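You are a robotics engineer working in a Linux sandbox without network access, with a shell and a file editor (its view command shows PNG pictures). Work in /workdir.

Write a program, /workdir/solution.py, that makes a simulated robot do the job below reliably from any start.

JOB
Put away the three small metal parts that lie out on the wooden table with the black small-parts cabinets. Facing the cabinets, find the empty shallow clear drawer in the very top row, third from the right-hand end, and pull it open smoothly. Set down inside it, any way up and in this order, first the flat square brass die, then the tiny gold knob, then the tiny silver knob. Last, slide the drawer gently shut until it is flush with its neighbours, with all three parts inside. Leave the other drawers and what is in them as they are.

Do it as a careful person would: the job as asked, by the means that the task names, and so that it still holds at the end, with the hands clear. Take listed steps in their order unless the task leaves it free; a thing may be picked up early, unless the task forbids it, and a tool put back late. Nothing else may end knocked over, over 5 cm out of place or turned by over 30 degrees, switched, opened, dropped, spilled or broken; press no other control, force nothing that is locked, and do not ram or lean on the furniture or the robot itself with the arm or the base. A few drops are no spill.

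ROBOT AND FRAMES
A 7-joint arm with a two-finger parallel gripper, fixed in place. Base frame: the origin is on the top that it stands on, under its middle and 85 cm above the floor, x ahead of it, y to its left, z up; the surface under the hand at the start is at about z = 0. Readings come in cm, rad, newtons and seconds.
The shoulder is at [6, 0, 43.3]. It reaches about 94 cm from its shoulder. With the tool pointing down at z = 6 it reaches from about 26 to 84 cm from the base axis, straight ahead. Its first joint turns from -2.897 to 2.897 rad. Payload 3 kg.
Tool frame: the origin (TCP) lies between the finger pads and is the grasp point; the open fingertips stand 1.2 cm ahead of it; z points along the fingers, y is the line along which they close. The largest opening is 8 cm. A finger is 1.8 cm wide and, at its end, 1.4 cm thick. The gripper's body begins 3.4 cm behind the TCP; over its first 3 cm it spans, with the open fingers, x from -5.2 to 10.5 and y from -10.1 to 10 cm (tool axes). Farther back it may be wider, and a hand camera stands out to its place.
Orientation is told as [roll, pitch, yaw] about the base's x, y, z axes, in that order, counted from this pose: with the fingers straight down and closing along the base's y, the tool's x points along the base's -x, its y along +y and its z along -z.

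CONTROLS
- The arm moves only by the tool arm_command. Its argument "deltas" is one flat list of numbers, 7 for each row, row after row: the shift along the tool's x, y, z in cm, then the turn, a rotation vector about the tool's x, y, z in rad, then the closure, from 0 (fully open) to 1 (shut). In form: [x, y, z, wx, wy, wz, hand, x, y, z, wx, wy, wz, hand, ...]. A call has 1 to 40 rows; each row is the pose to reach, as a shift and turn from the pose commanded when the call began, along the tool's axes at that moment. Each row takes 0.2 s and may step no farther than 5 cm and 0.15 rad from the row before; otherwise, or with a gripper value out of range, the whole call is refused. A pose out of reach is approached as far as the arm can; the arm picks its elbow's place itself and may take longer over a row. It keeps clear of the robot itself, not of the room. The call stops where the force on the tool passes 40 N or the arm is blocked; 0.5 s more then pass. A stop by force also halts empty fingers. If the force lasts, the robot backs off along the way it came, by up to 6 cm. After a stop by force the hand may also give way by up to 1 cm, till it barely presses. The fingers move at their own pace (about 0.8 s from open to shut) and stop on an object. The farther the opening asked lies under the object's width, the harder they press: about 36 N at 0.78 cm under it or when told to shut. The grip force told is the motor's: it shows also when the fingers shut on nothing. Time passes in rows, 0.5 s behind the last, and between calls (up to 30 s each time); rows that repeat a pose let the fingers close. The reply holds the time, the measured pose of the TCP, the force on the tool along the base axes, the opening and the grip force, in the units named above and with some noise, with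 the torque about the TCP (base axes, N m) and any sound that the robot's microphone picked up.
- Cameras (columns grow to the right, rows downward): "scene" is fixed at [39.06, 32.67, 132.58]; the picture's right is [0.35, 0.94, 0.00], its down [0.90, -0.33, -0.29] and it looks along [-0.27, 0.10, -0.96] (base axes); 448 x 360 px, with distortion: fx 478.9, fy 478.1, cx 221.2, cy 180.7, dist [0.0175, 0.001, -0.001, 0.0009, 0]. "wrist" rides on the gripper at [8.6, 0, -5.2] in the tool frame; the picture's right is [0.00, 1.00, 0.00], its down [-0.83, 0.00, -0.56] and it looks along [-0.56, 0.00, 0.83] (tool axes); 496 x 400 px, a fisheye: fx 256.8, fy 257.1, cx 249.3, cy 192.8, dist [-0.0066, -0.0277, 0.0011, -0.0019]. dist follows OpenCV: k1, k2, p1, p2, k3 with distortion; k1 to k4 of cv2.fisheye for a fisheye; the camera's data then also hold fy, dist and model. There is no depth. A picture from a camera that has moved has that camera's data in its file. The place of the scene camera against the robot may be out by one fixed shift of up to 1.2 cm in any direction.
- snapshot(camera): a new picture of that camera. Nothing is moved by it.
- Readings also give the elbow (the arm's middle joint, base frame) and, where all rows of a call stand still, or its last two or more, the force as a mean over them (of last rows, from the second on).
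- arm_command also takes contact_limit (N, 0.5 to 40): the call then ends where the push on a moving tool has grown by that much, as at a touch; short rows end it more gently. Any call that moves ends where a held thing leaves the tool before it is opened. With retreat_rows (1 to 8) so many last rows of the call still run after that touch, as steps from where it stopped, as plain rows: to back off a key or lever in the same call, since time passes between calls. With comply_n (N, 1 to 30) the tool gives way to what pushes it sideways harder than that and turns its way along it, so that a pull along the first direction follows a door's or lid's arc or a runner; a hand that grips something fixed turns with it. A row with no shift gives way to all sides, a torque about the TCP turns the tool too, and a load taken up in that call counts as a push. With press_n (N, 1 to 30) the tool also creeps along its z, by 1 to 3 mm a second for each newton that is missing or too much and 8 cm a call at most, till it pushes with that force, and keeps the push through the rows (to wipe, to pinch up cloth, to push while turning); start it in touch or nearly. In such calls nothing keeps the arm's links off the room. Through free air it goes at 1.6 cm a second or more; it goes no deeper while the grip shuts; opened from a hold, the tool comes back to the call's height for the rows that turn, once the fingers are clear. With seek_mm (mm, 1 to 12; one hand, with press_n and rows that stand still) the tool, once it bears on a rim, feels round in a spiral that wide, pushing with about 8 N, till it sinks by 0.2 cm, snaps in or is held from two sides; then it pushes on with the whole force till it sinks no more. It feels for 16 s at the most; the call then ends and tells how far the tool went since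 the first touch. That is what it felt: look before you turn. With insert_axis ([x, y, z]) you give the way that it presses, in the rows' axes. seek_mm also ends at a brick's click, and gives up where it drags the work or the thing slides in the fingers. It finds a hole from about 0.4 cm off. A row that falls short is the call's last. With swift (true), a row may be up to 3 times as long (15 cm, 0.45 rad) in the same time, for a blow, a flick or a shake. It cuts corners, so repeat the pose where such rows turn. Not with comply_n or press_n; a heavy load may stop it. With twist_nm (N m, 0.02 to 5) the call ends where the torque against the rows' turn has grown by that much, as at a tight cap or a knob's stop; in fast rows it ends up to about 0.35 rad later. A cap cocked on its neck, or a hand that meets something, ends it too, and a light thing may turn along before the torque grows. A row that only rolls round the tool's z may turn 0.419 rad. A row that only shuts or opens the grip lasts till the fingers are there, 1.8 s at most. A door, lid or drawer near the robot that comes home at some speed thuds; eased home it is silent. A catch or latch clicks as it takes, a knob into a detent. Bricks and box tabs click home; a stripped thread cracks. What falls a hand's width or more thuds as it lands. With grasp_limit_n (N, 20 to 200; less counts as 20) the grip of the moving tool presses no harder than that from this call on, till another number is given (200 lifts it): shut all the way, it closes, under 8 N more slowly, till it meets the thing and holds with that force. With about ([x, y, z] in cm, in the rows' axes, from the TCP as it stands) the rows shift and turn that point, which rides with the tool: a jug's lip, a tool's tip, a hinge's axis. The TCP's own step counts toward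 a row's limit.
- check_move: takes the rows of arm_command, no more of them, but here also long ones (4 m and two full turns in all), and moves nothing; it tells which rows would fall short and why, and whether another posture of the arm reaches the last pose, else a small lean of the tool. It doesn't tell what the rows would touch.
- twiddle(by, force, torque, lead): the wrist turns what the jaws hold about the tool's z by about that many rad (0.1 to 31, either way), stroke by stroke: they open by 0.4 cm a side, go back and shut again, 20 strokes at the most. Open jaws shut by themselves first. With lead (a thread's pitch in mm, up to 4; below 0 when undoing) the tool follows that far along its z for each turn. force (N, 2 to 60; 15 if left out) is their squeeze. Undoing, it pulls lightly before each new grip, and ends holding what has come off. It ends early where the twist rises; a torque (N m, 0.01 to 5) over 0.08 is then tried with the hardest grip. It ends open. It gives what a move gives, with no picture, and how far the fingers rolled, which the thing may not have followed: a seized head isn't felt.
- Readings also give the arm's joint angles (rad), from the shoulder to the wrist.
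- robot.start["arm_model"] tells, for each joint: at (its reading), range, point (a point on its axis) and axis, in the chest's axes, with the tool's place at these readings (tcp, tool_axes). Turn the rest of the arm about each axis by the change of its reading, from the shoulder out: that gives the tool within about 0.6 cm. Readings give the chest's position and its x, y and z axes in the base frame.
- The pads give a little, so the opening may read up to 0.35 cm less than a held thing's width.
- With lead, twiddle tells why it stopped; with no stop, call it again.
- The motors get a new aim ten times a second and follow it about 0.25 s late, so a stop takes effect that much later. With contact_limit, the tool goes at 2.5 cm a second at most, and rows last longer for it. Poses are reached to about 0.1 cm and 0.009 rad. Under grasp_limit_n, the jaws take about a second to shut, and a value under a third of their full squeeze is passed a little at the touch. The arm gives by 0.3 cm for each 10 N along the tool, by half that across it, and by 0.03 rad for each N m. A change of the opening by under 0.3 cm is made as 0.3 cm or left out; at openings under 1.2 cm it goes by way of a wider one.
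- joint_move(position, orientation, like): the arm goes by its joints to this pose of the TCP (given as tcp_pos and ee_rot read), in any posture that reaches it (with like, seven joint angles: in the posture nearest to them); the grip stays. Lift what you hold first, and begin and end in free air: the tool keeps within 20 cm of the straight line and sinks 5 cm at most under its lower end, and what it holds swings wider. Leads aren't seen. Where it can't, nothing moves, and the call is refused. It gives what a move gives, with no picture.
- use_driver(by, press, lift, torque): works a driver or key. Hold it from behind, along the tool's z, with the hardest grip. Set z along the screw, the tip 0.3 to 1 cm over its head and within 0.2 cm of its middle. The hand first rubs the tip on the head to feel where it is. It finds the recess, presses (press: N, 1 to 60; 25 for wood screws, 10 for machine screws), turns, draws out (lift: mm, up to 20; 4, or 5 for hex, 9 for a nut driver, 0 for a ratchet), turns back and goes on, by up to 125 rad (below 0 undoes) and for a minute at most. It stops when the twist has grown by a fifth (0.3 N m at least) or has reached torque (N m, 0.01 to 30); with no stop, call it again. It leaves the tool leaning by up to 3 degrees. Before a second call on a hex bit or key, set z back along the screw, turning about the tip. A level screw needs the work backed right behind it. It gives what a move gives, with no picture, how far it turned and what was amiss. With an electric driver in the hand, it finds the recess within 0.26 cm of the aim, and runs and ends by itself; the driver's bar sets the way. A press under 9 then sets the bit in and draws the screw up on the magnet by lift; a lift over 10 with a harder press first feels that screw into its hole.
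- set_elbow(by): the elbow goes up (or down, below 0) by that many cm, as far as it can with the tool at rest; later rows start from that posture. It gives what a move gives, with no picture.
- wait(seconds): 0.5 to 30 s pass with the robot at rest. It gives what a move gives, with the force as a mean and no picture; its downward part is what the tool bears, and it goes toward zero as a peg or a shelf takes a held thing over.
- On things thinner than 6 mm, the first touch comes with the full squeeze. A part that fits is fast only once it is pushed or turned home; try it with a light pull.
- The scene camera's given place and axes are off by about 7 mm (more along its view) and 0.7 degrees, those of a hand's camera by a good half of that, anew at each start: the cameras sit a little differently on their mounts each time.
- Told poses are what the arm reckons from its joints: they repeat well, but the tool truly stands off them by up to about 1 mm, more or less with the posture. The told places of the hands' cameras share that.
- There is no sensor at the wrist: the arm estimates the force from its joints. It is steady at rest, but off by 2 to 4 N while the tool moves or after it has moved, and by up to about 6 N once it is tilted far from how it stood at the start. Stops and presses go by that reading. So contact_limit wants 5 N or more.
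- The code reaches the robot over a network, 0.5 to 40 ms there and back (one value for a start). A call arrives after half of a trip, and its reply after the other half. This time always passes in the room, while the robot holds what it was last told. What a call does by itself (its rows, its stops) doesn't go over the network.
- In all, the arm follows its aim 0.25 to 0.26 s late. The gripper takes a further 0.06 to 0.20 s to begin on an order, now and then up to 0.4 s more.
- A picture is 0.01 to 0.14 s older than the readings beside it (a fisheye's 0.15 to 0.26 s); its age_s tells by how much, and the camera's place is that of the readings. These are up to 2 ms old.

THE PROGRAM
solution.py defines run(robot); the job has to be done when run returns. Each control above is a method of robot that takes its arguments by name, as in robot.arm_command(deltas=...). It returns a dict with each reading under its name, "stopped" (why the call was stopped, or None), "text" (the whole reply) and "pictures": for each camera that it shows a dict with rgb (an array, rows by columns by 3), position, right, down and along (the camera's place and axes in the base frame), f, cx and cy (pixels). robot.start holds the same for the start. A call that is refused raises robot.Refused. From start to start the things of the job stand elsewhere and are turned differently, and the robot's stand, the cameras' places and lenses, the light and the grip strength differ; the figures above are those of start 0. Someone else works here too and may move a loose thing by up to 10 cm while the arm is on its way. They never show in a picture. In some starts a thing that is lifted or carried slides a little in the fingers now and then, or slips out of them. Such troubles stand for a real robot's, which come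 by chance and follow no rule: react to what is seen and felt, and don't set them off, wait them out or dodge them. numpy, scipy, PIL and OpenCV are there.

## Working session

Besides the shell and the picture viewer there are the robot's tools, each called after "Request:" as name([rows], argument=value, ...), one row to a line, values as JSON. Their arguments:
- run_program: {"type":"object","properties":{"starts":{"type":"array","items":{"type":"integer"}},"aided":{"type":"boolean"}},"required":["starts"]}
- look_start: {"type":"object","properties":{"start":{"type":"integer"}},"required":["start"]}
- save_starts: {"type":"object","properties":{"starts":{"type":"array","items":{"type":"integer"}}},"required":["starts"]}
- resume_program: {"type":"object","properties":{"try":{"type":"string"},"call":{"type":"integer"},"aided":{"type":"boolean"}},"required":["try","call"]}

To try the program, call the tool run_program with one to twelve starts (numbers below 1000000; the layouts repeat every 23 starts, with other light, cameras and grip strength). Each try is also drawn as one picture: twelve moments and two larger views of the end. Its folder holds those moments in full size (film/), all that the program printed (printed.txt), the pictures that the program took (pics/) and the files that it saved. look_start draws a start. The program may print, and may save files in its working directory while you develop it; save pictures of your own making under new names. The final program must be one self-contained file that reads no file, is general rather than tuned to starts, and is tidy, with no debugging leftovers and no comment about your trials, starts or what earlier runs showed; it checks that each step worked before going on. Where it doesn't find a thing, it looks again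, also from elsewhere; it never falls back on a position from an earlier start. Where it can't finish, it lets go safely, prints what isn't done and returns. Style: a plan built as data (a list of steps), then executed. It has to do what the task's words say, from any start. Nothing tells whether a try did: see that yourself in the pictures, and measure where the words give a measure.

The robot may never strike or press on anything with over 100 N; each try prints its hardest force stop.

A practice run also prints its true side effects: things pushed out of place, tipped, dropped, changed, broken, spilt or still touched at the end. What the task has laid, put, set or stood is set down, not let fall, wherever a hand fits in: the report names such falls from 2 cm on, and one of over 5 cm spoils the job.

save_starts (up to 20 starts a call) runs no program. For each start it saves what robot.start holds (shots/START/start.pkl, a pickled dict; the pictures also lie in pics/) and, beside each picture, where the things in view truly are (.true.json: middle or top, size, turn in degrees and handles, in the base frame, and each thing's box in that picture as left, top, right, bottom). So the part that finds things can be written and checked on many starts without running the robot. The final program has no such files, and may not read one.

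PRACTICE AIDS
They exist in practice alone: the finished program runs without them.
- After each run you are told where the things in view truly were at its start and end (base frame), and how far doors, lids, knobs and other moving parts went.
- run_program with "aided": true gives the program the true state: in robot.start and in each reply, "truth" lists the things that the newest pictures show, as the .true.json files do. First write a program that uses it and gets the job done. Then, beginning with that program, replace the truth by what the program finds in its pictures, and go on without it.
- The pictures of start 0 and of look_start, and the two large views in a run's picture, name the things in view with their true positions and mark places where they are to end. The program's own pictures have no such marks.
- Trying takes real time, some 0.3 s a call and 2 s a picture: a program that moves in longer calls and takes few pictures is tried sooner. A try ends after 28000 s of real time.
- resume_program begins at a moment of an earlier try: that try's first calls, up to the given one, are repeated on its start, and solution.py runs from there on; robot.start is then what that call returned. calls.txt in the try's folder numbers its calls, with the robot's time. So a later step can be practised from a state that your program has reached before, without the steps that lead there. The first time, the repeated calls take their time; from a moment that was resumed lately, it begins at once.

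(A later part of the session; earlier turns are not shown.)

```bash
cd /workdir && ls runs | tail -5 && wc -l src/*.py && cat src/h_job.py
```

```text
046_start310
053_start303
053_start306
053_start341
053_start5006
  108 src/a_head.py
   92 src/b_arm.py
  254 src/c_plan.py
   99 src/d_cam.py
  119 src/e_cabinet.py
  240 src/f_parts.py
  160 src/g_grasp.py
  577 src/h_job.py
 1649 total


# ---------------------------------------------------------------- the job

# Places of the hand camera in the cabinet frame: eye, target, and what may be at the picture's top.
FRONT_VIEWS = [((14, -22, 55), (5, 0, 42), (UP, UP - RIGHT)),
               ((14, -24, 40), (4, 0, 34), (-RIGHT, RIGHT, UP - RIGHT))]
TABLE_VIEWS = [((12, -17, 38), (9, -7, 8), (-RIGHT, -RIGHT - INWARD, INWARD)),
               ((8, -27, 36), (6, -25, 0), (-INWARD, -INWARD - RIGHT, RIGHT - INWARD)),
               ((20, -32, 30), (11, -30, 0), (-RIGHT, -RIGHT - INWARD, INWARD - RIGHT))]
SPARE_VIEWS = [((14, -38, 34), (14, -32, 0), (INWARD, RIGHT, INWARD - RIGHT)),
               ((-6, -30, 30), (-14, -28, 0), (-RIGHT, INWARD, -INWARD)),
               ((-16, -16, 34), (-24, -12, 0), (-RIGHT, -INWARD, INWARD))]
STRADDLE = 6.8              # opening of the fingers round the drawer's tab
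LANE = 19                   # how far from a part another can be in the way of a level hand
FREE_DEPTH = 11.4           # how far out from the cabinet things pass behind the open drawer's front
DRAWER_SPOTS = {"die": 5.3, "gold": 10.5, "silver": 8.5}
NAMES = {"die": "brass die", "gold": "gold knob", "silver": "silver knob"}

# A part in the hand: the grasp and the TCP's height with which it rests on the table, its middle in
# the tool's axes, and from where to where it reaches along the tool's x.
Hold = collections.namedtuple("Hold", "part grasp height offset span")


class Job:
    def __init__(self, robot):
        self.robot = robot
        self.arm = Arm(robot)
        self.cabinet = None
        self.mount = np.zeros(6)
        self.room_views = []    # pictures of the furniture, each with the arm's posture
        self.shots = []         # hand pictures that show the drawers' fronts
        self.overviews = []     # views of the whole table
        self.seen = {}          # the parts on the table, as they were last seen
        self.clues = {}         # where to look first for a part that is not in `seen`
        self.mirages = {kind: [] for kind in NAMES}  # places where a part seemed to lie but did not
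        self.handled = set()    # the parts that have been touched, and so may lie any way up
        self.least_gaps = {}    # for a part by the robot's stand, the room that the hand has been found to need
        self.stowed = []
        self.held = None
        self.inspection = None  # the posture for looking into the drawer
        self.contents = None    # how the drawer's floor last looked from there

    # ----- looking

    def use_frame(self, cabinet):
        self.cabinet = self.arm.planner.cabinet = cabinet

    def look_from(self, eye, target, tops):
        """A hand picture and the posture that it was taken in, or None if the place is out of reach."""
        frame = self.cabinet
        options = [(0.4 * i, [viewpoint(frame.to_base(eye), frame.to_base(target), frame.axes @ top)], None)
                   for i, top in enumerate(tops)]
        if self.arm.take_up(options, self.arm.planner.margin):
            return self.arm.snapshot(), self.arm.q
        return None

    def table_view(self, shot, q):
        return TableView(Picture(shot, self.mount), q, self.cabinet)

    def refit(self):
        cabinet, mount, agreeing = locate_exactly(self.cabinet, self.shots, self.mount)
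        print("refit", cabinet.pose, mount, agreeing)  # DEBUG
        if agreeing >= 40:
            self.use_frame(cabinet)
            self.mount = mount
        return agreeing >= 40

    def find_cabinets(self):
        arm = self.arm
        pictures = [self.robot.start["pictures"][camera] for camera in ("scene", "wrist")]
        for swing in (0.7, -1.4, None):
            self.room_views += [(Picture(picture), arm.q) for picture in pictures]
            cabinet, gain = locate_roughly(self.room_views)
            if gain > 0.15:
                break
            if swing is None:
                raise Trouble("the cabinets are not in sight")
            arm.glide(arm.position + 3 * UP, turn(swing * UP) @ arm.axes, contact_limit=10)
            pictures = [arm.snapshot(camera) for camera in ("scene", "wrist")]
        arm.planner = Planner(cabinet, self.seen)
        self.use_frame(cabinet)

    def view_furniture(self, place):
        """A look from this place, which also goes into the rough fit of the furniture."""
        look = self.look_from(*place)
        if look:
            self.shots.append(look[0])
            self.room_views.append((Picture(look[0]), look[1]))
            self.use_frame(locate_roughly(self.room_views)[0])
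            print("rough", self.cabinet.pose)  # DEBUG
        return look

    def view_fronts(self):
        self.arm.set_fingers(8)
        if not any([self.view_furniture(place) for place in FRONT_VIEWS]):
            raise Trouble("the cabinets' front cannot be looked at")
        self.arm.planner.margin = 2.5

    def survey(self):
        """Look the table over; the same pictures fix the cabinets' place and the camera's mount."""
        looks = []
        for count, place in enumerate(TABLE_VIEWS + SPARE_VIEWS, 1):
            looks += filter(None, [self.view_furniture(place)])
            if count >= len(TABLE_VIEWS) and looks and self.refit():
                break
        else:
            raise Trouble("the grid of drawers is not recognised")
        self.overviews = [self.table_view(*look) for look in looks]
        for kind in NAMES:
            self.record(self.seek(self.overviews, kind, 0.3))
        print("seen", self.seen)  # DEBUG

    def record(self, part):
        """Note where a part lies, and forget any other that was thought to lie there."""
        if part:
            for other in list(self.seen.values()):
                if apart(other, part) < 1.3:
                    del self.seen[other.kind]
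            self.seen[part.kind] = part
        return part

    def seek(self, views, kind, least, earlier=None):
        """A part's pose in these views, away from the other parts that could be mistaken for it."""
        taken = [(part.centre, 3.3 if other == "die" else 2.6 if kind == "die" else 1.4)
                 for other, part in self.seen.items() if other not in (kind, "silver")]
        return spot(views, kind, least, taken, self.mirages[kind], kind in self.handled, earlier)

    def peek(self, point, heading):
        """A place from which the hand camera sees a point under the stand's rim."""
        ahead = turn(np.radians(heading) * UP)[:, 0]
        eye, target = self.cabinet.to_local([point - 24 * ahead + 18.5 * UP, point - 13 * ahead])
        return eye, target, [ahead @ self.cabinet.axes]

    def lookouts(self, clue):
        """Places to seek a part from, beginning with a close look at the clue."""
        under_stand = [self.peek(np.array([x, y, 0]), heading)
                       for x, y, heading in ((9, 12, 180), (10, -5, 180), (2, -10, 90), (2, 17, 270))]
        places = TABLE_VIEWS[1:] + under_stand + SPARE_VIEWS + TABLE_VIEWS[:1]
        if clue is None:
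            return places
        clue = clue * (1, 1, 0)
        depths = [PLATE[1, 0] - clue[0], clue[1] - PLATE[0, 1], PLATE[1, 1] - clue[1]]
        if min(depths) > -4:
            return [self.peek(clue, RIM_HEADINGS[np.argmin(depths)])] + places
        x, y, _ = target = self.cabinet.to_local(clue)
        return [((x, min(y, -14), 28), target, (-RIGHT, -INWARD, INWARD))] + places

    def locate(self, kind):
        """A part's pose on the table. One that has not been seen is sought from one place after another."""
        if kind in self.seen:
            return self.seen[kind]
        if kind != "die" and not self.stowed:
            self.locate("die")  # or a corner of it might be taken for a knob
        self.arm.set_fingers(8)
        views = []
        for place in self.lookouts(self.clues.pop(kind, None)):
            look = self.look_from(*place)
            if look:
                views.append(self.table_view(*look))
                if self.record(self.seek(views[-1:], kind, 0.35)):
                    print("found", len(views), self.seen[kind])  # DEBUG
                    return self.seen[kind]
        if not views or not self.record(self.seek(views, kind, 0.15)):
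            self.mirages[kind].clear()
            raise Trouble("the %s is nowhere in sight" % NAMES[kind])
        print("found faintly", self.seen[kind])  # DEBUG
        return self.seen[kind]

    def look_again(self, kind):
        self.clues[kind] = self.seen.pop(kind).centre
        return self.locate(kind)

    def look_closely(self, expected):
        """See how a part lies just before it is taken, and whether another has come to lie beside it.

        A part that shows again from elsewhere, but still not from here, is left for the fingers to find.
        """
        view = self.table_view(self.arm.snapshot(), self.arm.q)
        self.clues[expected.kind] = self.seen.pop(expected.kind).centre
        others = list(self.seen.values())
        part = self.record(self.seek([view], expected.kind, 0.3, expected))
        if part is None:
            missed_before = doubts_about(expected, self.mirages[expected.kind])
            self.mirages[expected.kind].append(expected.centre)
            return self.record(expected) if missed_before else None
        for earlier in others:
            other = self.seek([view], earlier.kind, 0.45, earlier)
            if other and 1.3 < apart(other, part) < 10 and apart(other, earlier) < 12:
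                print("beside", other)  # DEBUG
                self.record(other)
        return part

    def drawer_gained(self):
        """Look into the drawer, and tell whether it shows something that it did not show last time."""
        arm, before = self.arm, self.contents
        arm.set_fingers(max(arm.width, 4))
        if self.inspection is None or not arm.travel(self.inspection):
            ways = [((0, -4.9, 63.5), tool_axes(270, 0)), ((0, -4.9, 66), tool_axes(270, 15)),
                    ((4, -6, 64), tool_axes(180, 15))]
            if not arm.take_up([(2 * i, self.cabinet.poses([way]), None) for i, way in enumerate(ways)]):
                raise Trouble("the drawer cannot be looked into")
            self.inspection = arm.q
        self.contents = drawer_floor(Picture(arm.snapshot(), self.mount), self.cabinet)
        print("changed", before is not None and changed_area(before, self.contents))  # DEBUG
        return before is not None and changed_area(before, self.contents) > 0.3

    # ----- the drawer

    def front_pose(self, pitch, out):
        """The fingertips astride the tab and touching the front of a drawer that stands `out` cm out."""
        angle = np.radians(pitch)
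        reach = FINGER_TIP * np.cos(angle) + FINGER_HALF * np.sin(angle)
        height = TAB_HEIGHT + 0.6 * np.sin(angle)
        return self.cabinet.poses([((0, -reach - out, height), tool_axes(90, 90 - pitch))])[0]

    def face_drawer(self, begin, end):
        """Stand before the drawer's front so that it can be slid from `begin` to `end`. Gives the pitch."""
        options = []
        for pitch in (20, 30, 45, 55):
            (first, axes), (last, _) = self.front_pose(pitch, begin), self.front_pose(pitch, end)
            poses = [(p, axes) for p in (first - 6.5 * axes[:, 2], first, last, last - 6.5 * axes[:, 2])]
            options.append((0.015 * abs(pitch - 20), poses, pitch))
        reached = self.arm.take_up(options)
        if not reached:
            raise Trouble("the drawer is out of reach")
        return reached[1]

    def feel_front(self, pitch):
        """Creep on until the drawer's front stops the fingertips. Gives how far out it stands."""
        arm = self.arm
        for _ in range(3):
            arm.glide(*self.front_pose(pitch, -0.7), speed=0.4, contact_limit=7)
            out = (self.front_pose(pitch, 0)[0] - arm.position) @ self.cabinet.axes[:, 1]
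            print("feel", out, arm.stopped, arm.force)  # DEBUG
            if arm.stopped and out < 0.45:
                break
        return out

    def open_drawer(self):
        arm = self.arm
        if arm.planner.drawer_out:
            self.shut_drawer()
        arm.set_fingers(8)
        pitch = self.face_drawer(0, DRAWER_TRAVEL)
        self.shots.append(arm.snapshot())
        self.refit()
        arm.closure = 1 - STRADDLE / 8
        arm.glide(*self.front_pose(pitch, 2.4))
        if not arm.glide(*self.front_pose(pitch, 0.55), speed=2, contact_limit=8):
            raise Trouble("the fingers do not fit round the drawer's tab")
        out = self.feel_front(pitch)
        if abs(out) > 0.6:
            raise Trouble("the drawer's front is not where it was seen")
        self.use_frame(self.cabinet.shifted(-out * INWARD))
        arm.glide(*self.front_pose(pitch, 0.2), speed=1)
        before = arm.position
        arm.set_fingers(0, grasp_limit_n=40)
        print("tab", arm.width, arm.force @ self.cabinet.axes, self.cabinet.to_local(arm.position))  # DEBUG
        if abs(arm.width - TAB_WIDTH) > 0.45:
            raise Trouble("the drawer's tab is not in the grip")
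        # The grip has drawn the hand to the tab's true middle; the aim follows, so as not to pull askew.
        sideways = self.cabinet.axes[:, 0]
        arm.glide(arm.position + (arm.position - before) @ sideways * sideways)
        self.use_frame(self.cabinet.shifted(self.cabinet.to_local(arm.position) * RIGHT))
        arm.planner.drawer_out = True
        pulled = arm.glide(*self.front_pose(pitch, DRAWER_TRAVEL + 0.2), speed=3.5, eased=True)
        print("pulled", arm.width, arm.force @ self.cabinet.axes, self.cabinet.to_local(arm.position))  # DEBUG
        if not pulled or abs(arm.width - TAB_WIDTH) > 0.45:
            raise Trouble("the drawer did not come out")
        arm.set_fingers(STRADDLE)
        arm.glide(arm.position - 6.5 * arm.axes[:, 2], eased=True)
        self.drawer_gained()

    def shut_drawer(self):
        arm = self.arm
        arm.set_fingers(STRADDLE)
        pitch = self.face_drawer(DRAWER_TRAVEL, 0)
        arm.glide(*self.front_pose(pitch, DRAWER_TRAVEL + 2.4))
        arm.glide(*self.front_pose(pitch, DRAWER_TRAVEL + 0.3), speed=2, contact_limit=10)
        if not arm.glide(*self.front_pose(pitch, 0.9), speed=3, eased=True) and arm.stopped:
            raise Trouble("the drawer is stuck")
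        out = self.feel_front(pitch)
        arm.glide(*self.front_pose(pitch, max(out, 0) + 2.2), speed=3)
        arm.glide(arm.position - 7 * arm.axes[:, 2])
        if out > 0.2:
            raise Trouble("the drawer stands out by %.1f cm" % out)
        arm.planner.drawer_out = False

    # ----- taking parts up and setting them down

    def options_for(self, part, grasps, slack=0.0):
        others = [other for other in self.seen.values() if other.kind != part.kind]
        return grasp_options(part, grasps, self.cabinet, others, self.least_gaps.get(part.kind, LEAST_GAP) - slack)

    def allowed(self, part, grasp):
        """Whether the robot lets its hand as near to its stand as a grasp needs. If not, more room is asked for."""
        poses = grasp_poses(part, grasp)
        gap = path_gap(poses, APPROACH_OPENING[part.kind], self.cabinet, [])
        print("allowed", gap, gap > 1.5 or self.arm.has_room(poses[1:]))  # DEBUG
        if gap > 1.5 or self.arm.has_room(poses[1:]):
            return True
        self.least_gaps[part.kind] = max(gap + 0.05, LEAST_GAP)
        return False

    def disturb(self, kind):
        self.handled.add(kind)
        self.least_gaps.pop(kind, None)

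    def pick_up(self, kind, grasps_for):
        """Go to the part, look at it closely and lift it. Tells whether it is in the hand."""
        arm = self.arm
        arm.set_fingers(8)
        for _ in range(4):
            expected = self.seen[kind]
            reached = arm.take_up(self.options_for(expected, grasps_for(expected)))
            if not reached:
                return False
            part, grasp = self.look_closely(expected), reached[1]
            print("close", grasp, part)  # DEBUG
            if part is None:
                return False
            if abs(part.centre[2] - expected.centre[2]) > 0.1:
                continue
            twist = 0 if part.angle is None else (part.angle - expected.angle + 45) % 90 - 45
            if kind == "die" or grasp.tilt < LOW_TILT:
                grasp = grasp._replace(heading=grasp.heading + twist)
            if (apart(part, expected) < 1.3 and abs(twist) < 12
                    and self.options_for(part, [(0, grasp)], 0.06) and self.allowed(part, grasp)):
                break
        else:
            return False
        sweep = part.centre * (1, 1, 0) + np.outer([-3.5, -2.9, 2.9, 3.5], tool_axes(grasp.heading, 0)[:, 1])
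        look, passing, (position, axes) = grasp_poses(part, grasp, 0 if part.view.bare(sweep) else 0.25)
        self.clues[kind] = self.seen.pop(kind).centre
        self.disturb(kind)
        arm.closure = 1 - APPROACH_OPENING[kind] / 8
        arm.glide(*passing, eased=True)
        arm.glide(position, axes, speed=2, contact_limit=8)
        if np.linalg.norm(arm.position - position) < 0.3:
            arm.set_fingers(0, grasp_limit_n=200)
        print("grip", arm.width, arm.stopped, arm.position, position)  # DEBUG
        (low, high), width = HELD_WIDTH[kind], arm.width
        if low < width < high and arm.closure == 1:
            across = (np.vstack(solids(part, arm.position)) - arm.position) @ arm.axes[:, 0]
            self.held = Hold(part, grasp, arm.position[2], (part.centre - arm.position) @ arm.axes,
                             np.array([across.min(), across.max()]))
        else:
            if width < 0.4:
                self.mirages[kind].append(part.centre)
            arm.set_fingers(APPROACH_OPENING[kind])
        for pose, speed in zip(self.way_back([passing, look]), (4, 6)):
            arm.glide(*pose, speed=speed, eased=True)
        print("lift", arm.width, arm.stopped)  # DEBUG
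        if self.holding() and arm.width < width - 0.08:  # it is working its way out of the fingers
            self.put_on_table()
        return self.holding()

    def way_back(self, poses):
        """The poses that lead away from a grasp. If there is room, they are shifted to keep a held part over the table."""
        arm, cabinet = self.arm, self.cabinet
        nearest = min(cabinet.to_local(arm.position)[1], TABLE[0, 1] + 5)
        shifted = [(arm.position, arm.axes)] + [
            (position + max(nearest - cabinet.to_local(position)[1], 0) * cabinet.axes[:, 1], axes)
            for position, axes in poses]
        if (self.held and path_gap(shifted, arm.width, cabinet, self.seen.values()) > 0.5
                and arm.planner.ranked(arm.q[None], shifted, arm.q)):
            return shifted[1:]
        return poses

    def holding(self):
        """Whether the part that was taken is still in the hand."""
        if self.held and self.arm.dropped():
            print("dropped at", self.arm.position)  # DEBUG
            self.clues[self.held.part.kind] = self.arm.position
            self.held = None
        return self.held is not None

    def lower(self, position, axes):
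        """Take the held part down until it bears on something. A touch high up is tried again."""
        arm = self.arm
        arm.glide(position + 2.5 * UP, axes, speed=2.5, contact_limit=7)
        for _ in range(2):
            if self.holding() and arm.position[2] > position[2] + 1.2:
                arm.glide(position, axes, speed=0.8, contact_limit=6)
        print("lowered", arm.position - position, arm.width, arm.stopped)  # DEBUG

    def release(self, opening):
        self.arm.set_fingers(opening)
        self.held = None

    def in_a_lane(self, place):
        """Whether a thing at this place could be in the hand's way to a part near the robot's stand."""
        return any(np.linalg.norm(place - part.centre) < LANE and stand_distance(part.centre) < 8
                   for part in self.seen.values())

    def put_on_table(self):
        """Set the held part down on a free place in the open, the way that its hold tells."""
        arm, held = self.arm, self.held
        axes = tool_axes(0, held.grasp.tilt, held.grasp.skew)
        position = -axes @ held.offset * (1, 1, 0) + held.height * UP
        moves = [(position + lift * UP, axes) for lift in (6, 0)]
        places = self.cabinet.to_base(list(itertools.product(range(-40, 24, 4), range(-30, -15, 4), [0])))
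        places = [place for place in places if 30 < np.linalg.norm(place) < 60
                  and all(np.linalg.norm(place - part.centre) > 9 for part in self.seen.values())
                  and all(view.bare(place + np.c_[4 * circle(8), np.zeros(8)]) for view in self.overviews)]
        places.sort(key=lambda place: np.linalg.norm(place - arm.position) + 100 * self.in_a_lane(place))
        options = []
        for (rank, place), heading in itertools.product(enumerate(places[:12:2]), np.arange(8) * np.pi / 4):
            poses = Frame(*place[:2], heading).poses(moves)
            if path_gap(poses, 6, self.cabinet, self.seen.values()) > 1:
                twist = np.linalg.norm(rotvec_of(arm.axes.T @ poses[0][1]))
                options.append((0.4 * rank + 0.5 * twist, poses, place))
        reached = arm.take_up(options)
        if not self.holding():
            return
        if not reached:
            raise Trouble("there is no free place on the table for the %s" % NAMES[held.part.kind])
        (above, down), self.clues[held.part.kind] = reached
        self.lower(*down)
        self.release(APPROACH_OPENING[held.part.kind])
        arm.glide(*above, eased=True)

    def move_aside(self, kind, grasps_for):
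        if self.pick_up(kind, grasps_for):
            self.put_on_table()

    # ----- parts under the robot's stand

    def make_rake(self):
        """Take the die so that it sticks out past the fingertips; for that it is first stood on its edge."""
        for _ in range(10):
            upright = on_edge(self.locate("die"))
            if upright and self.pick_up("die", rake_grasps):
                self.held = self.held._replace(grasp=Grasp(0, 55), height=2.4)  # to be laid down flat again
                return True
            if not upright and self.pick_up("die", tipping_grasps):
                tilt = self.held.grasp.tilt - 90
                height = DIE_HALF + 0.05 - (tool_axes(0, tilt) @ self.held.offset)[2]
                self.held = self.held._replace(grasp=Grasp(0, tilt), height=height)
                self.put_on_table()
            elif "die" in self.seen and on_edge(self.seen["die"]) == upright:
                self.move_aside("die", usual_grasps)
        return False

    def rake_out(self, kind):
        arm, knob = self.arm, self.seen[kind]
        if not self.make_rake():
            return
        options = rake_options(knob, self.cabinet, [part for part in self.seen.values() if part.kind != kind])
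        reached = arm.take_up(options)
        if reached and arm.glide(*reached[0][1]):
            strokes = (poses for _, poses, heading in options if heading == reached[1] and arm.has_room(poses[2:4]))
            for pose, speed in zip(next(strokes, [])[2:], (2.5, 0.7, 2.5, 4)):
                arm.glide(*pose, speed=speed)
                print("  at", arm.position, pose[0], arm.force)  # DEBUG
                self.disturb(kind)
                if arm.stopped:
                    arm.glide(*reached[0][1])
                    break
            print("rake", knob.centre, knob.angle, options[0][1][3][0])  # DEBUG
            arm.glide(*reached[0][0])
        if self.holding():
            self.put_on_table()

    def within_reach(self, part):
        return bool(self.options_for(part, usual_grasps(part)))

    def bring_out(self, kind):
        """See to it that a part can be gripped from above: move it into the open, or its neighbours away."""
        pinches = shifts = strokes = 0
        while not (self.within_reach(self.locate(kind)) or self.within_reach(self.look_again(kind))):
            part = self.seen[kind]
            others = sorted((other for other in self.seen.values() if other is not part), key=lambda o: apart(o, part))
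            neighbours = [other for other in others if apart(other, part) < LANE and self.within_reach(other)]
            grippable = grasp_options(part, usual_grasps(part) + low_grasps(part), self.cabinet, [],
                                      self.least_gaps.get(kind, LEAST_GAP))
            rakeable = (strokes < 5 and kind != "die" and not self.stowed
                        and rake_options(part, self.cabinet, [other for other in others if other.kind != "die"]))
            if pinches < 3 and self.options_for(part, low_grasps(part)):
                pinches += 1
                self.move_aside(kind, low_grasps)
            elif shifts < 3 and neighbours and (grippable or not rakeable):
                shifts += 1
                self.move_aside(neighbours[0].kind, usual_grasps)
            elif rakeable:
                strokes += 1
                self.rake_out(kind)
            else:
                self.mirages[kind].append(self.seen.pop(kind).centre)
                raise Trouble("the %s lies out of the hand's reach" % NAMES[kind])

    # ----- into the drawer

    def drop_off_options(self):
        """Poses above and in the drawer. The die lies across it, and the fingers close along it."""
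        kind, span = self.held.part.kind, self.held.span
        depth = DRAWER_SPOTS[kind]
        if kind == "die":
            ways = [(0, (0, -depth, 56.4), tool_axes(180, 0, -4)), (0.2, (0, -depth, 56.4), tool_axes(0, 0, 4))]
        else:
            ways = [(cost, (0, -min(depth - out.mean(), FREE_DEPTH - max(*out, FINGER_HALF)), height),
                     tool_axes(heading, 0))
                    for cost, heading, height, out in ((0, 270, 55.8, span), (0.8, 90, 56.1, -span))]
        return [(cost, self.cabinet.poses([(place + 9 * UP, axes), (place, axes)]), None)
                for cost, place, axes in ways]

    def put_in_drawer(self):
        """Carry the held part to the drawer and set it down there."""
        arm = self.arm
        reached = arm.take_up(self.drop_off_options())
        print("carried", arm.width, arm.stopped)  # DEBUG
        if not self.holding():
            return
        if not reached:
            raise Trouble("there is no way to carry the %s to the drawer" % NAMES[self.held.part.kind])
        above, down = reached[0]
        self.lower(*down)
        if not self.holding() or arm.position[2] < down[0][2] + 1.9:
            self.release(max(arm.width + 0.7, 2.1))
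        arm.glide(*above, eased=True)
        if self.holding():
            self.put_on_table()

    def put_away(self, kind):
        for _ in range(6):
            self.bring_out(kind)
            if self.pick_up(kind, usual_grasps):
                self.put_in_drawer()
                if self.drawer_gained():
                    self.stowed.append(kind)
                    return
        raise Trouble("the %s could not be got into the drawer" % NAMES[kind])

    def let_go(self):
        """Leave the hand empty and clear of whatever it was at."""
        arm = self.arm
        try:
            if self.holding():
                self.put_on_table()
            elif arm.planner:
                arm.set_fingers(min(arm.width + 1.2, 8))
                arm.glide(arm.position - 6 * arm.axes[:, 2], contact_limit=10)
        except (Trouble, self.robot.Refused) as trouble:
            print("The hand could not be freed: %s." % trouble)


Step = collections.namedtuple("Step", "name action arguments tries")

PLAN = [
    Step("find the cabinets", Job.find_cabinets, (), 1),
    Step("look at their front", Job.view_fronts, (), 2),
    Step("look the table over", Job.survey, (), 2),
    Step("make sure that the gold knob is within reach", Job.bring_out, ("gold",), 2),
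    Step("make sure that the silver knob is within reach", Job.bring_out, ("silver",), 2),
    Step("pull the drawer open", Job.open_drawer, (), 3),
    Step("put the brass die into the drawer", Job.put_away, ("die",), 2),
    Step("put the gold knob into the drawer", Job.put_away, ("gold",), 2),
    Step("put the silver knob into the drawer", Job.put_away, ("silver",), 2),
    Step("slide the drawer shut", Job.shut_drawer, (), 3),
]


def run(robot):
    job = Job(robot)
    for done, step in enumerate(PLAN):
        for _ in range(step.tries):
            try:
                step.action(job, *step.arguments)
                break
            except (Trouble, robot.Refused) as trouble:
                print("Could not %s: %s." % (step.name, trouble))
                job.let_go()
        else:
            print("Not done: %s." % "; ".join(left.name for left in PLAN[done:]))
            return
    print("The three parts are in the drawer, and it is shut.")
```

```bash
cd /workdir && cat src/g_grasp.py
```

```text
# ---------------------------------------------------------------- grasps

FINGER_TIP, FINGER_HALF = 1.2, 0.9
LEAST_GAP = 0.3
APPROACH_OPENING = {"die": 6.2, "gold": 3.8, "silver": 3.8}
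HELD_WIDTH = {"die": (3.5, 4.4), "gold": (0.8, 2.4), "silver": (0.8, 2.4)}
TIP_HEIGHT = {"die": 0.13, "gold": 0.25, "silver": 0.25}    # of the fingertips over the table
LOW_TILT = 51               # from this tilt on, the hand comes in level instead of from above
RIM_HEADINGS = (180, 90, 270)
# The far end of the die when it is held as a rake, in the tool's axes; first the middle of its lower edge.
RAKE_LENGTH = 4.35
RAKE_END = np.array(list(itertools.product((-0.6, 0.6), (0, -2, 2), [RAKE_LENGTH])))

# The middle of a knob's ball, or of the die on its edge, is held `reach` ahead of the TCP and `rise` lower.
Grasp = collections.namedtuple("Grasp", "heading tilt skew reach rise", defaults=(0, 0.5, 0))


def shell(*sections):
    """Points on a solid that runs through rectangles given as (z, x from, x to, y from, y to)."""
    points = []
    for a, b in zip(sections, sections[1:]):
        for z, x0, x1, y0, y1 in np.linspace(a, b, int(abs(a[0] - b[0]) / 0.5) + 2):
            points += [(x, y, z) for x in (x0, x1) for y in np.linspace(y0, y1, int((y1 - y0) / 0.6) + 2)]
            points += [(x, y, z) for y in (y0, y1) for x in np.linspace(x0, x1, int((x1 - x0) / 0.6) + 2)]
    return np.array(points)


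FINGER = shell((1.2, -0.9, 0.9, 0, 1.3), (-0.8, -0.9, 0.9, 0, 1.5), (-2.4, -1.05, 1.05, 0.5, 2.5),
               (-3.7, -1.05, 1.05, 0.5, 2.6))
HAND_BODY = np.vstack([
    shell((-3.6, -1.9, 1.9, -9.5, 9.4), (-4.5, -2.1, 2.1, -10.1, 10), (-8.5, -2.2, 2.2, -9.8, 9.3),
          (-10.4, -3.0, 3.0, -9.6, 9.0)),
    shell((-4.5, -5.25, -2.8, -1.6, 1.6), (-8, -5.25, -2.8, -1.6, 1.6)),
    shell((0, -1.35, 1.35, -1.55, 1.35), (-2.6, -1.35, 1.35, -1.55, 1.35)) @ turn([0, 0.593, 0]) + HAND_CAMERA])


def finger_points(opening):
    finger = FINGER + (0, opening / 2, 0)
    return np.vstack([finger, finger * (1, -1, 1)])


def hand_gap(pose, opening, cabinet, others):
    """The least gap between the hand and the robot's stand, the cabinets or other parts. It may skim the table."""
    points = np.vstack([HAND_BODY, finger_points(opening)]) @ pose[1].T + pose[0]
    gaps = [stand_distance(points), -cabinet.to_local(points)[:, 1] - 0.4,
            np.where(points[:, 2] < -0.1, -inside_table(cabinet, points), np.inf)]
    gaps += [np.linalg.norm(points - part.centre, axis=1) - (3.2 if part.kind == "die" else 1.5) for part in others]
    return min(gap.min() for gap in gaps)


def path_gap(poses, opening, cabinet, others):
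    path = poses[:1] + [pose for leg in zip(poses, poses[1:]) for pose in poses_between(*leg, 3.0, 0.3)]
    return min(hand_gap(pose, opening, cabinet, others) for pose in path)


def grasp_poses(part, grasp, floor=0.0):
    """Tool poses to look at a part from, to pass, and to take it with the fingertips just above `floor`.

    Parts are taken near the fingertips, so that they reach down to the drawer's floor. Where the rim of the
    robot's stand would hide the part from above, the hand comes in level.
    """
    axes = tool_axes(*grasp[:3])
    lean = np.sin(np.radians(grasp.tilt))
    ahead = turn(np.radians(grasp.heading) * UP)[:, 0]
    body = HAND_BODY @ axes.T
    over_table = inside_table(part.view.cabinet, part.centre + body) > -0.6
    lowest = floor + max(TIP_HEIGHT[part.kind] - (finger_points(APPROACH_OPENING[part.kind]) @ axes[2]).min(),
                         0.15 - body[over_table, 2].min(initial=0))
    if on_edge(part):
        position = part.centre + grasp.reach * UP
    elif part.kind == "die":
        position = (part.centre - 2.0 * lean * ahead) * (1, 1, 0) + (lowest + 0.3 * (grasp.tilt < 10)) * UP
    else:
        position = part.centre - grasp.reach * axes[:, 2]
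        position[2] = max(position[2] + grasp.rise, lowest)
    look = 2.5 * lean * UP - 7 * axes[:, 2]
    passing = 0.4 * look
    sight = np.linspace(part.centre, position + look + axes @ HAND_CAMERA, 20)
    if grasp.tilt >= LOW_TILT or grasp.tilt > 30 and box_distance(sight, *PLATE).min() < 1.5:
        look, passing = 4.5 * UP - 13 * ahead, 0.5 * UP - 4 * ahead
    return [(position + offset, axes) for offset in (look, passing, 0)]


def usual_grasps(part):
    """Grasps from above that suit setting the part down in the drawer, as (cost, grasp)."""
    if on_edge(part):
        return [(0, Grasp(part.angle + side, tilt, 0, 1.5)) for side in (90, 270) for tilt in (25, 35)]
    inward = np.degrees(np.arctan2(-part.centre[1], 6 - part.centre[0]))
    headings = inward + np.arange(0, 360, 22.5) if part.angle is None else part.angle + np.arange(0, 360, 90)
    tilts = {33: 0, 20: 0.4, 45: 0.4, 0: 0.9} if part.kind == "die" else {0: 0, 18: 0.3, 33: 0.6, 48: 0.9}
    return [(cost + 0.2 * (1 - np.cos(np.radians(heading - inward))), Grasp(heading, tilt))
            for heading in headings for tilt, cost in tilts.items()]


def low_grasps(part):
    """Nearly level grasps, which reach under the rim of the robot's stand, as (cost, grasp).

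    The hand either skims the table straight toward a rim, or hangs beyond the table's edge and so can lean further.
    """
    if part.kind == "die":
        return [(0, Grasp(part.angle + side, 55)) for side in range(0, 360, 90) if not on_edge(part)]
    grasps = [*itertools.product(RIM_HEADINGS, (LOW_TILT, 54, 56), (0, -10, 10, -15, 15), (0.5, 0.7, 0.9)),
              *itertools.product(part.view.cabinet.heading + np.arange(40, 141, 10), (66, 70, 74), [0], (0.5, 0.7),
                                 (0.25, 0.45))]
    return [(0, Grasp(*grasp)) for grasp in grasps]


def tipping_grasps(die):
    """Grasps of the flat die that lean far enough for it to be stood on its edge."""
    return [(0, Grasp(die.angle + side, 50)) for side in range(0, 360, 90) if not on_edge(die)]


def rake_grasps(die):
    """Grasps by the top of the die on its edge."""
    return [(0, Grasp(die.angle + side, 0, 0, RAKE_LENGTH - DIE_HALF)) for side in (90, 270) if on_edge(die)]


def grasp_options(part, grasps, cabinet, others, least_gap):
    """Those of the (cost, grasp) for which the hand has room, as (cost, poses, grasp)."""
    options, opening = [], APPROACH_OPENING[part.kind]
    for cost, grasp in grasps:
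        poses = grasp_poses(part, grasp)
        if part.kind != "die":
            across, _, ahead = (part.centre - poses[-1][0]) @ poses[-1][1]
            on_pad = min(FINGER_TIP - ahead, FINGER_HALF - abs(across))
            if on_pad < 0.1:
                continue
            cost += 4 * max(0.45 - on_pad, 0)
        if hand_gap(poses[-1], opening, cabinet, others) > least_gap:
            gap = path_gap(poses, opening, cabinet, others)
            if gap > least_gap:
                cost += np.interp(gap, (0.3, 0.6, 1.8), (2.5, 0.6, 0))
                options.append((cost + 0.1 * max(10 - inside_table(cabinet, poses[0][0]), 0), poses, grasp))
    return options


def skimming(tilt):
    """The TCP's height and the tool's axes for a tilted hand that just clears the table."""
    axes = tool_axes(0, tilt)
    return 0.15 - (HAND_BODY @ axes[2]).min(), axes


def rake_options(knob, cabinet, others):
    """Strokes that pass the die over a knob, lower its far edge and draw back, as (cost, poses, heading).

    The hand's tilt sets the height of that edge, which goes as far `past` the ball's middle as there is room for.
    """
    (high, level), (low, hooked) = map(skimming, (80, 70 if knob.angle is None else 67.5))
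    options = []
    for heading, past, y in itertools.product(RIM_HEADINGS, np.arange(1.6, 0.15, -0.1), (0, -0.6, 0.6, -1.2, 1.2)):
        x = past - hooked[0] @ RAKE_END[0]
        poses = Frame(*knob.centre[:2], np.radians(heading)).poses([
            ((-17, 0, 8.5), level), ((-9, 0, high + 0.3), level), ((x - 0.15, y, high), level),
            ((x, y, low), hooked), ((x - 9, y, low), hooked), ((x - 9, y, high + 0.5), level)])
        end_gap = min(stand_distance(RAKE_END @ axes.T + position).min() for position, axes in poses[2:4])
        if min(end_gap, hand_gap(poses[3], 4, cabinet, others)) > 0.25 and path_gap(poses, 4, cabinet, others) > 0.25:
            options.append((0.3 * abs(y) - 3 * past, poses, heading))
    return sorted(options, key=lambda option: option[0])
```

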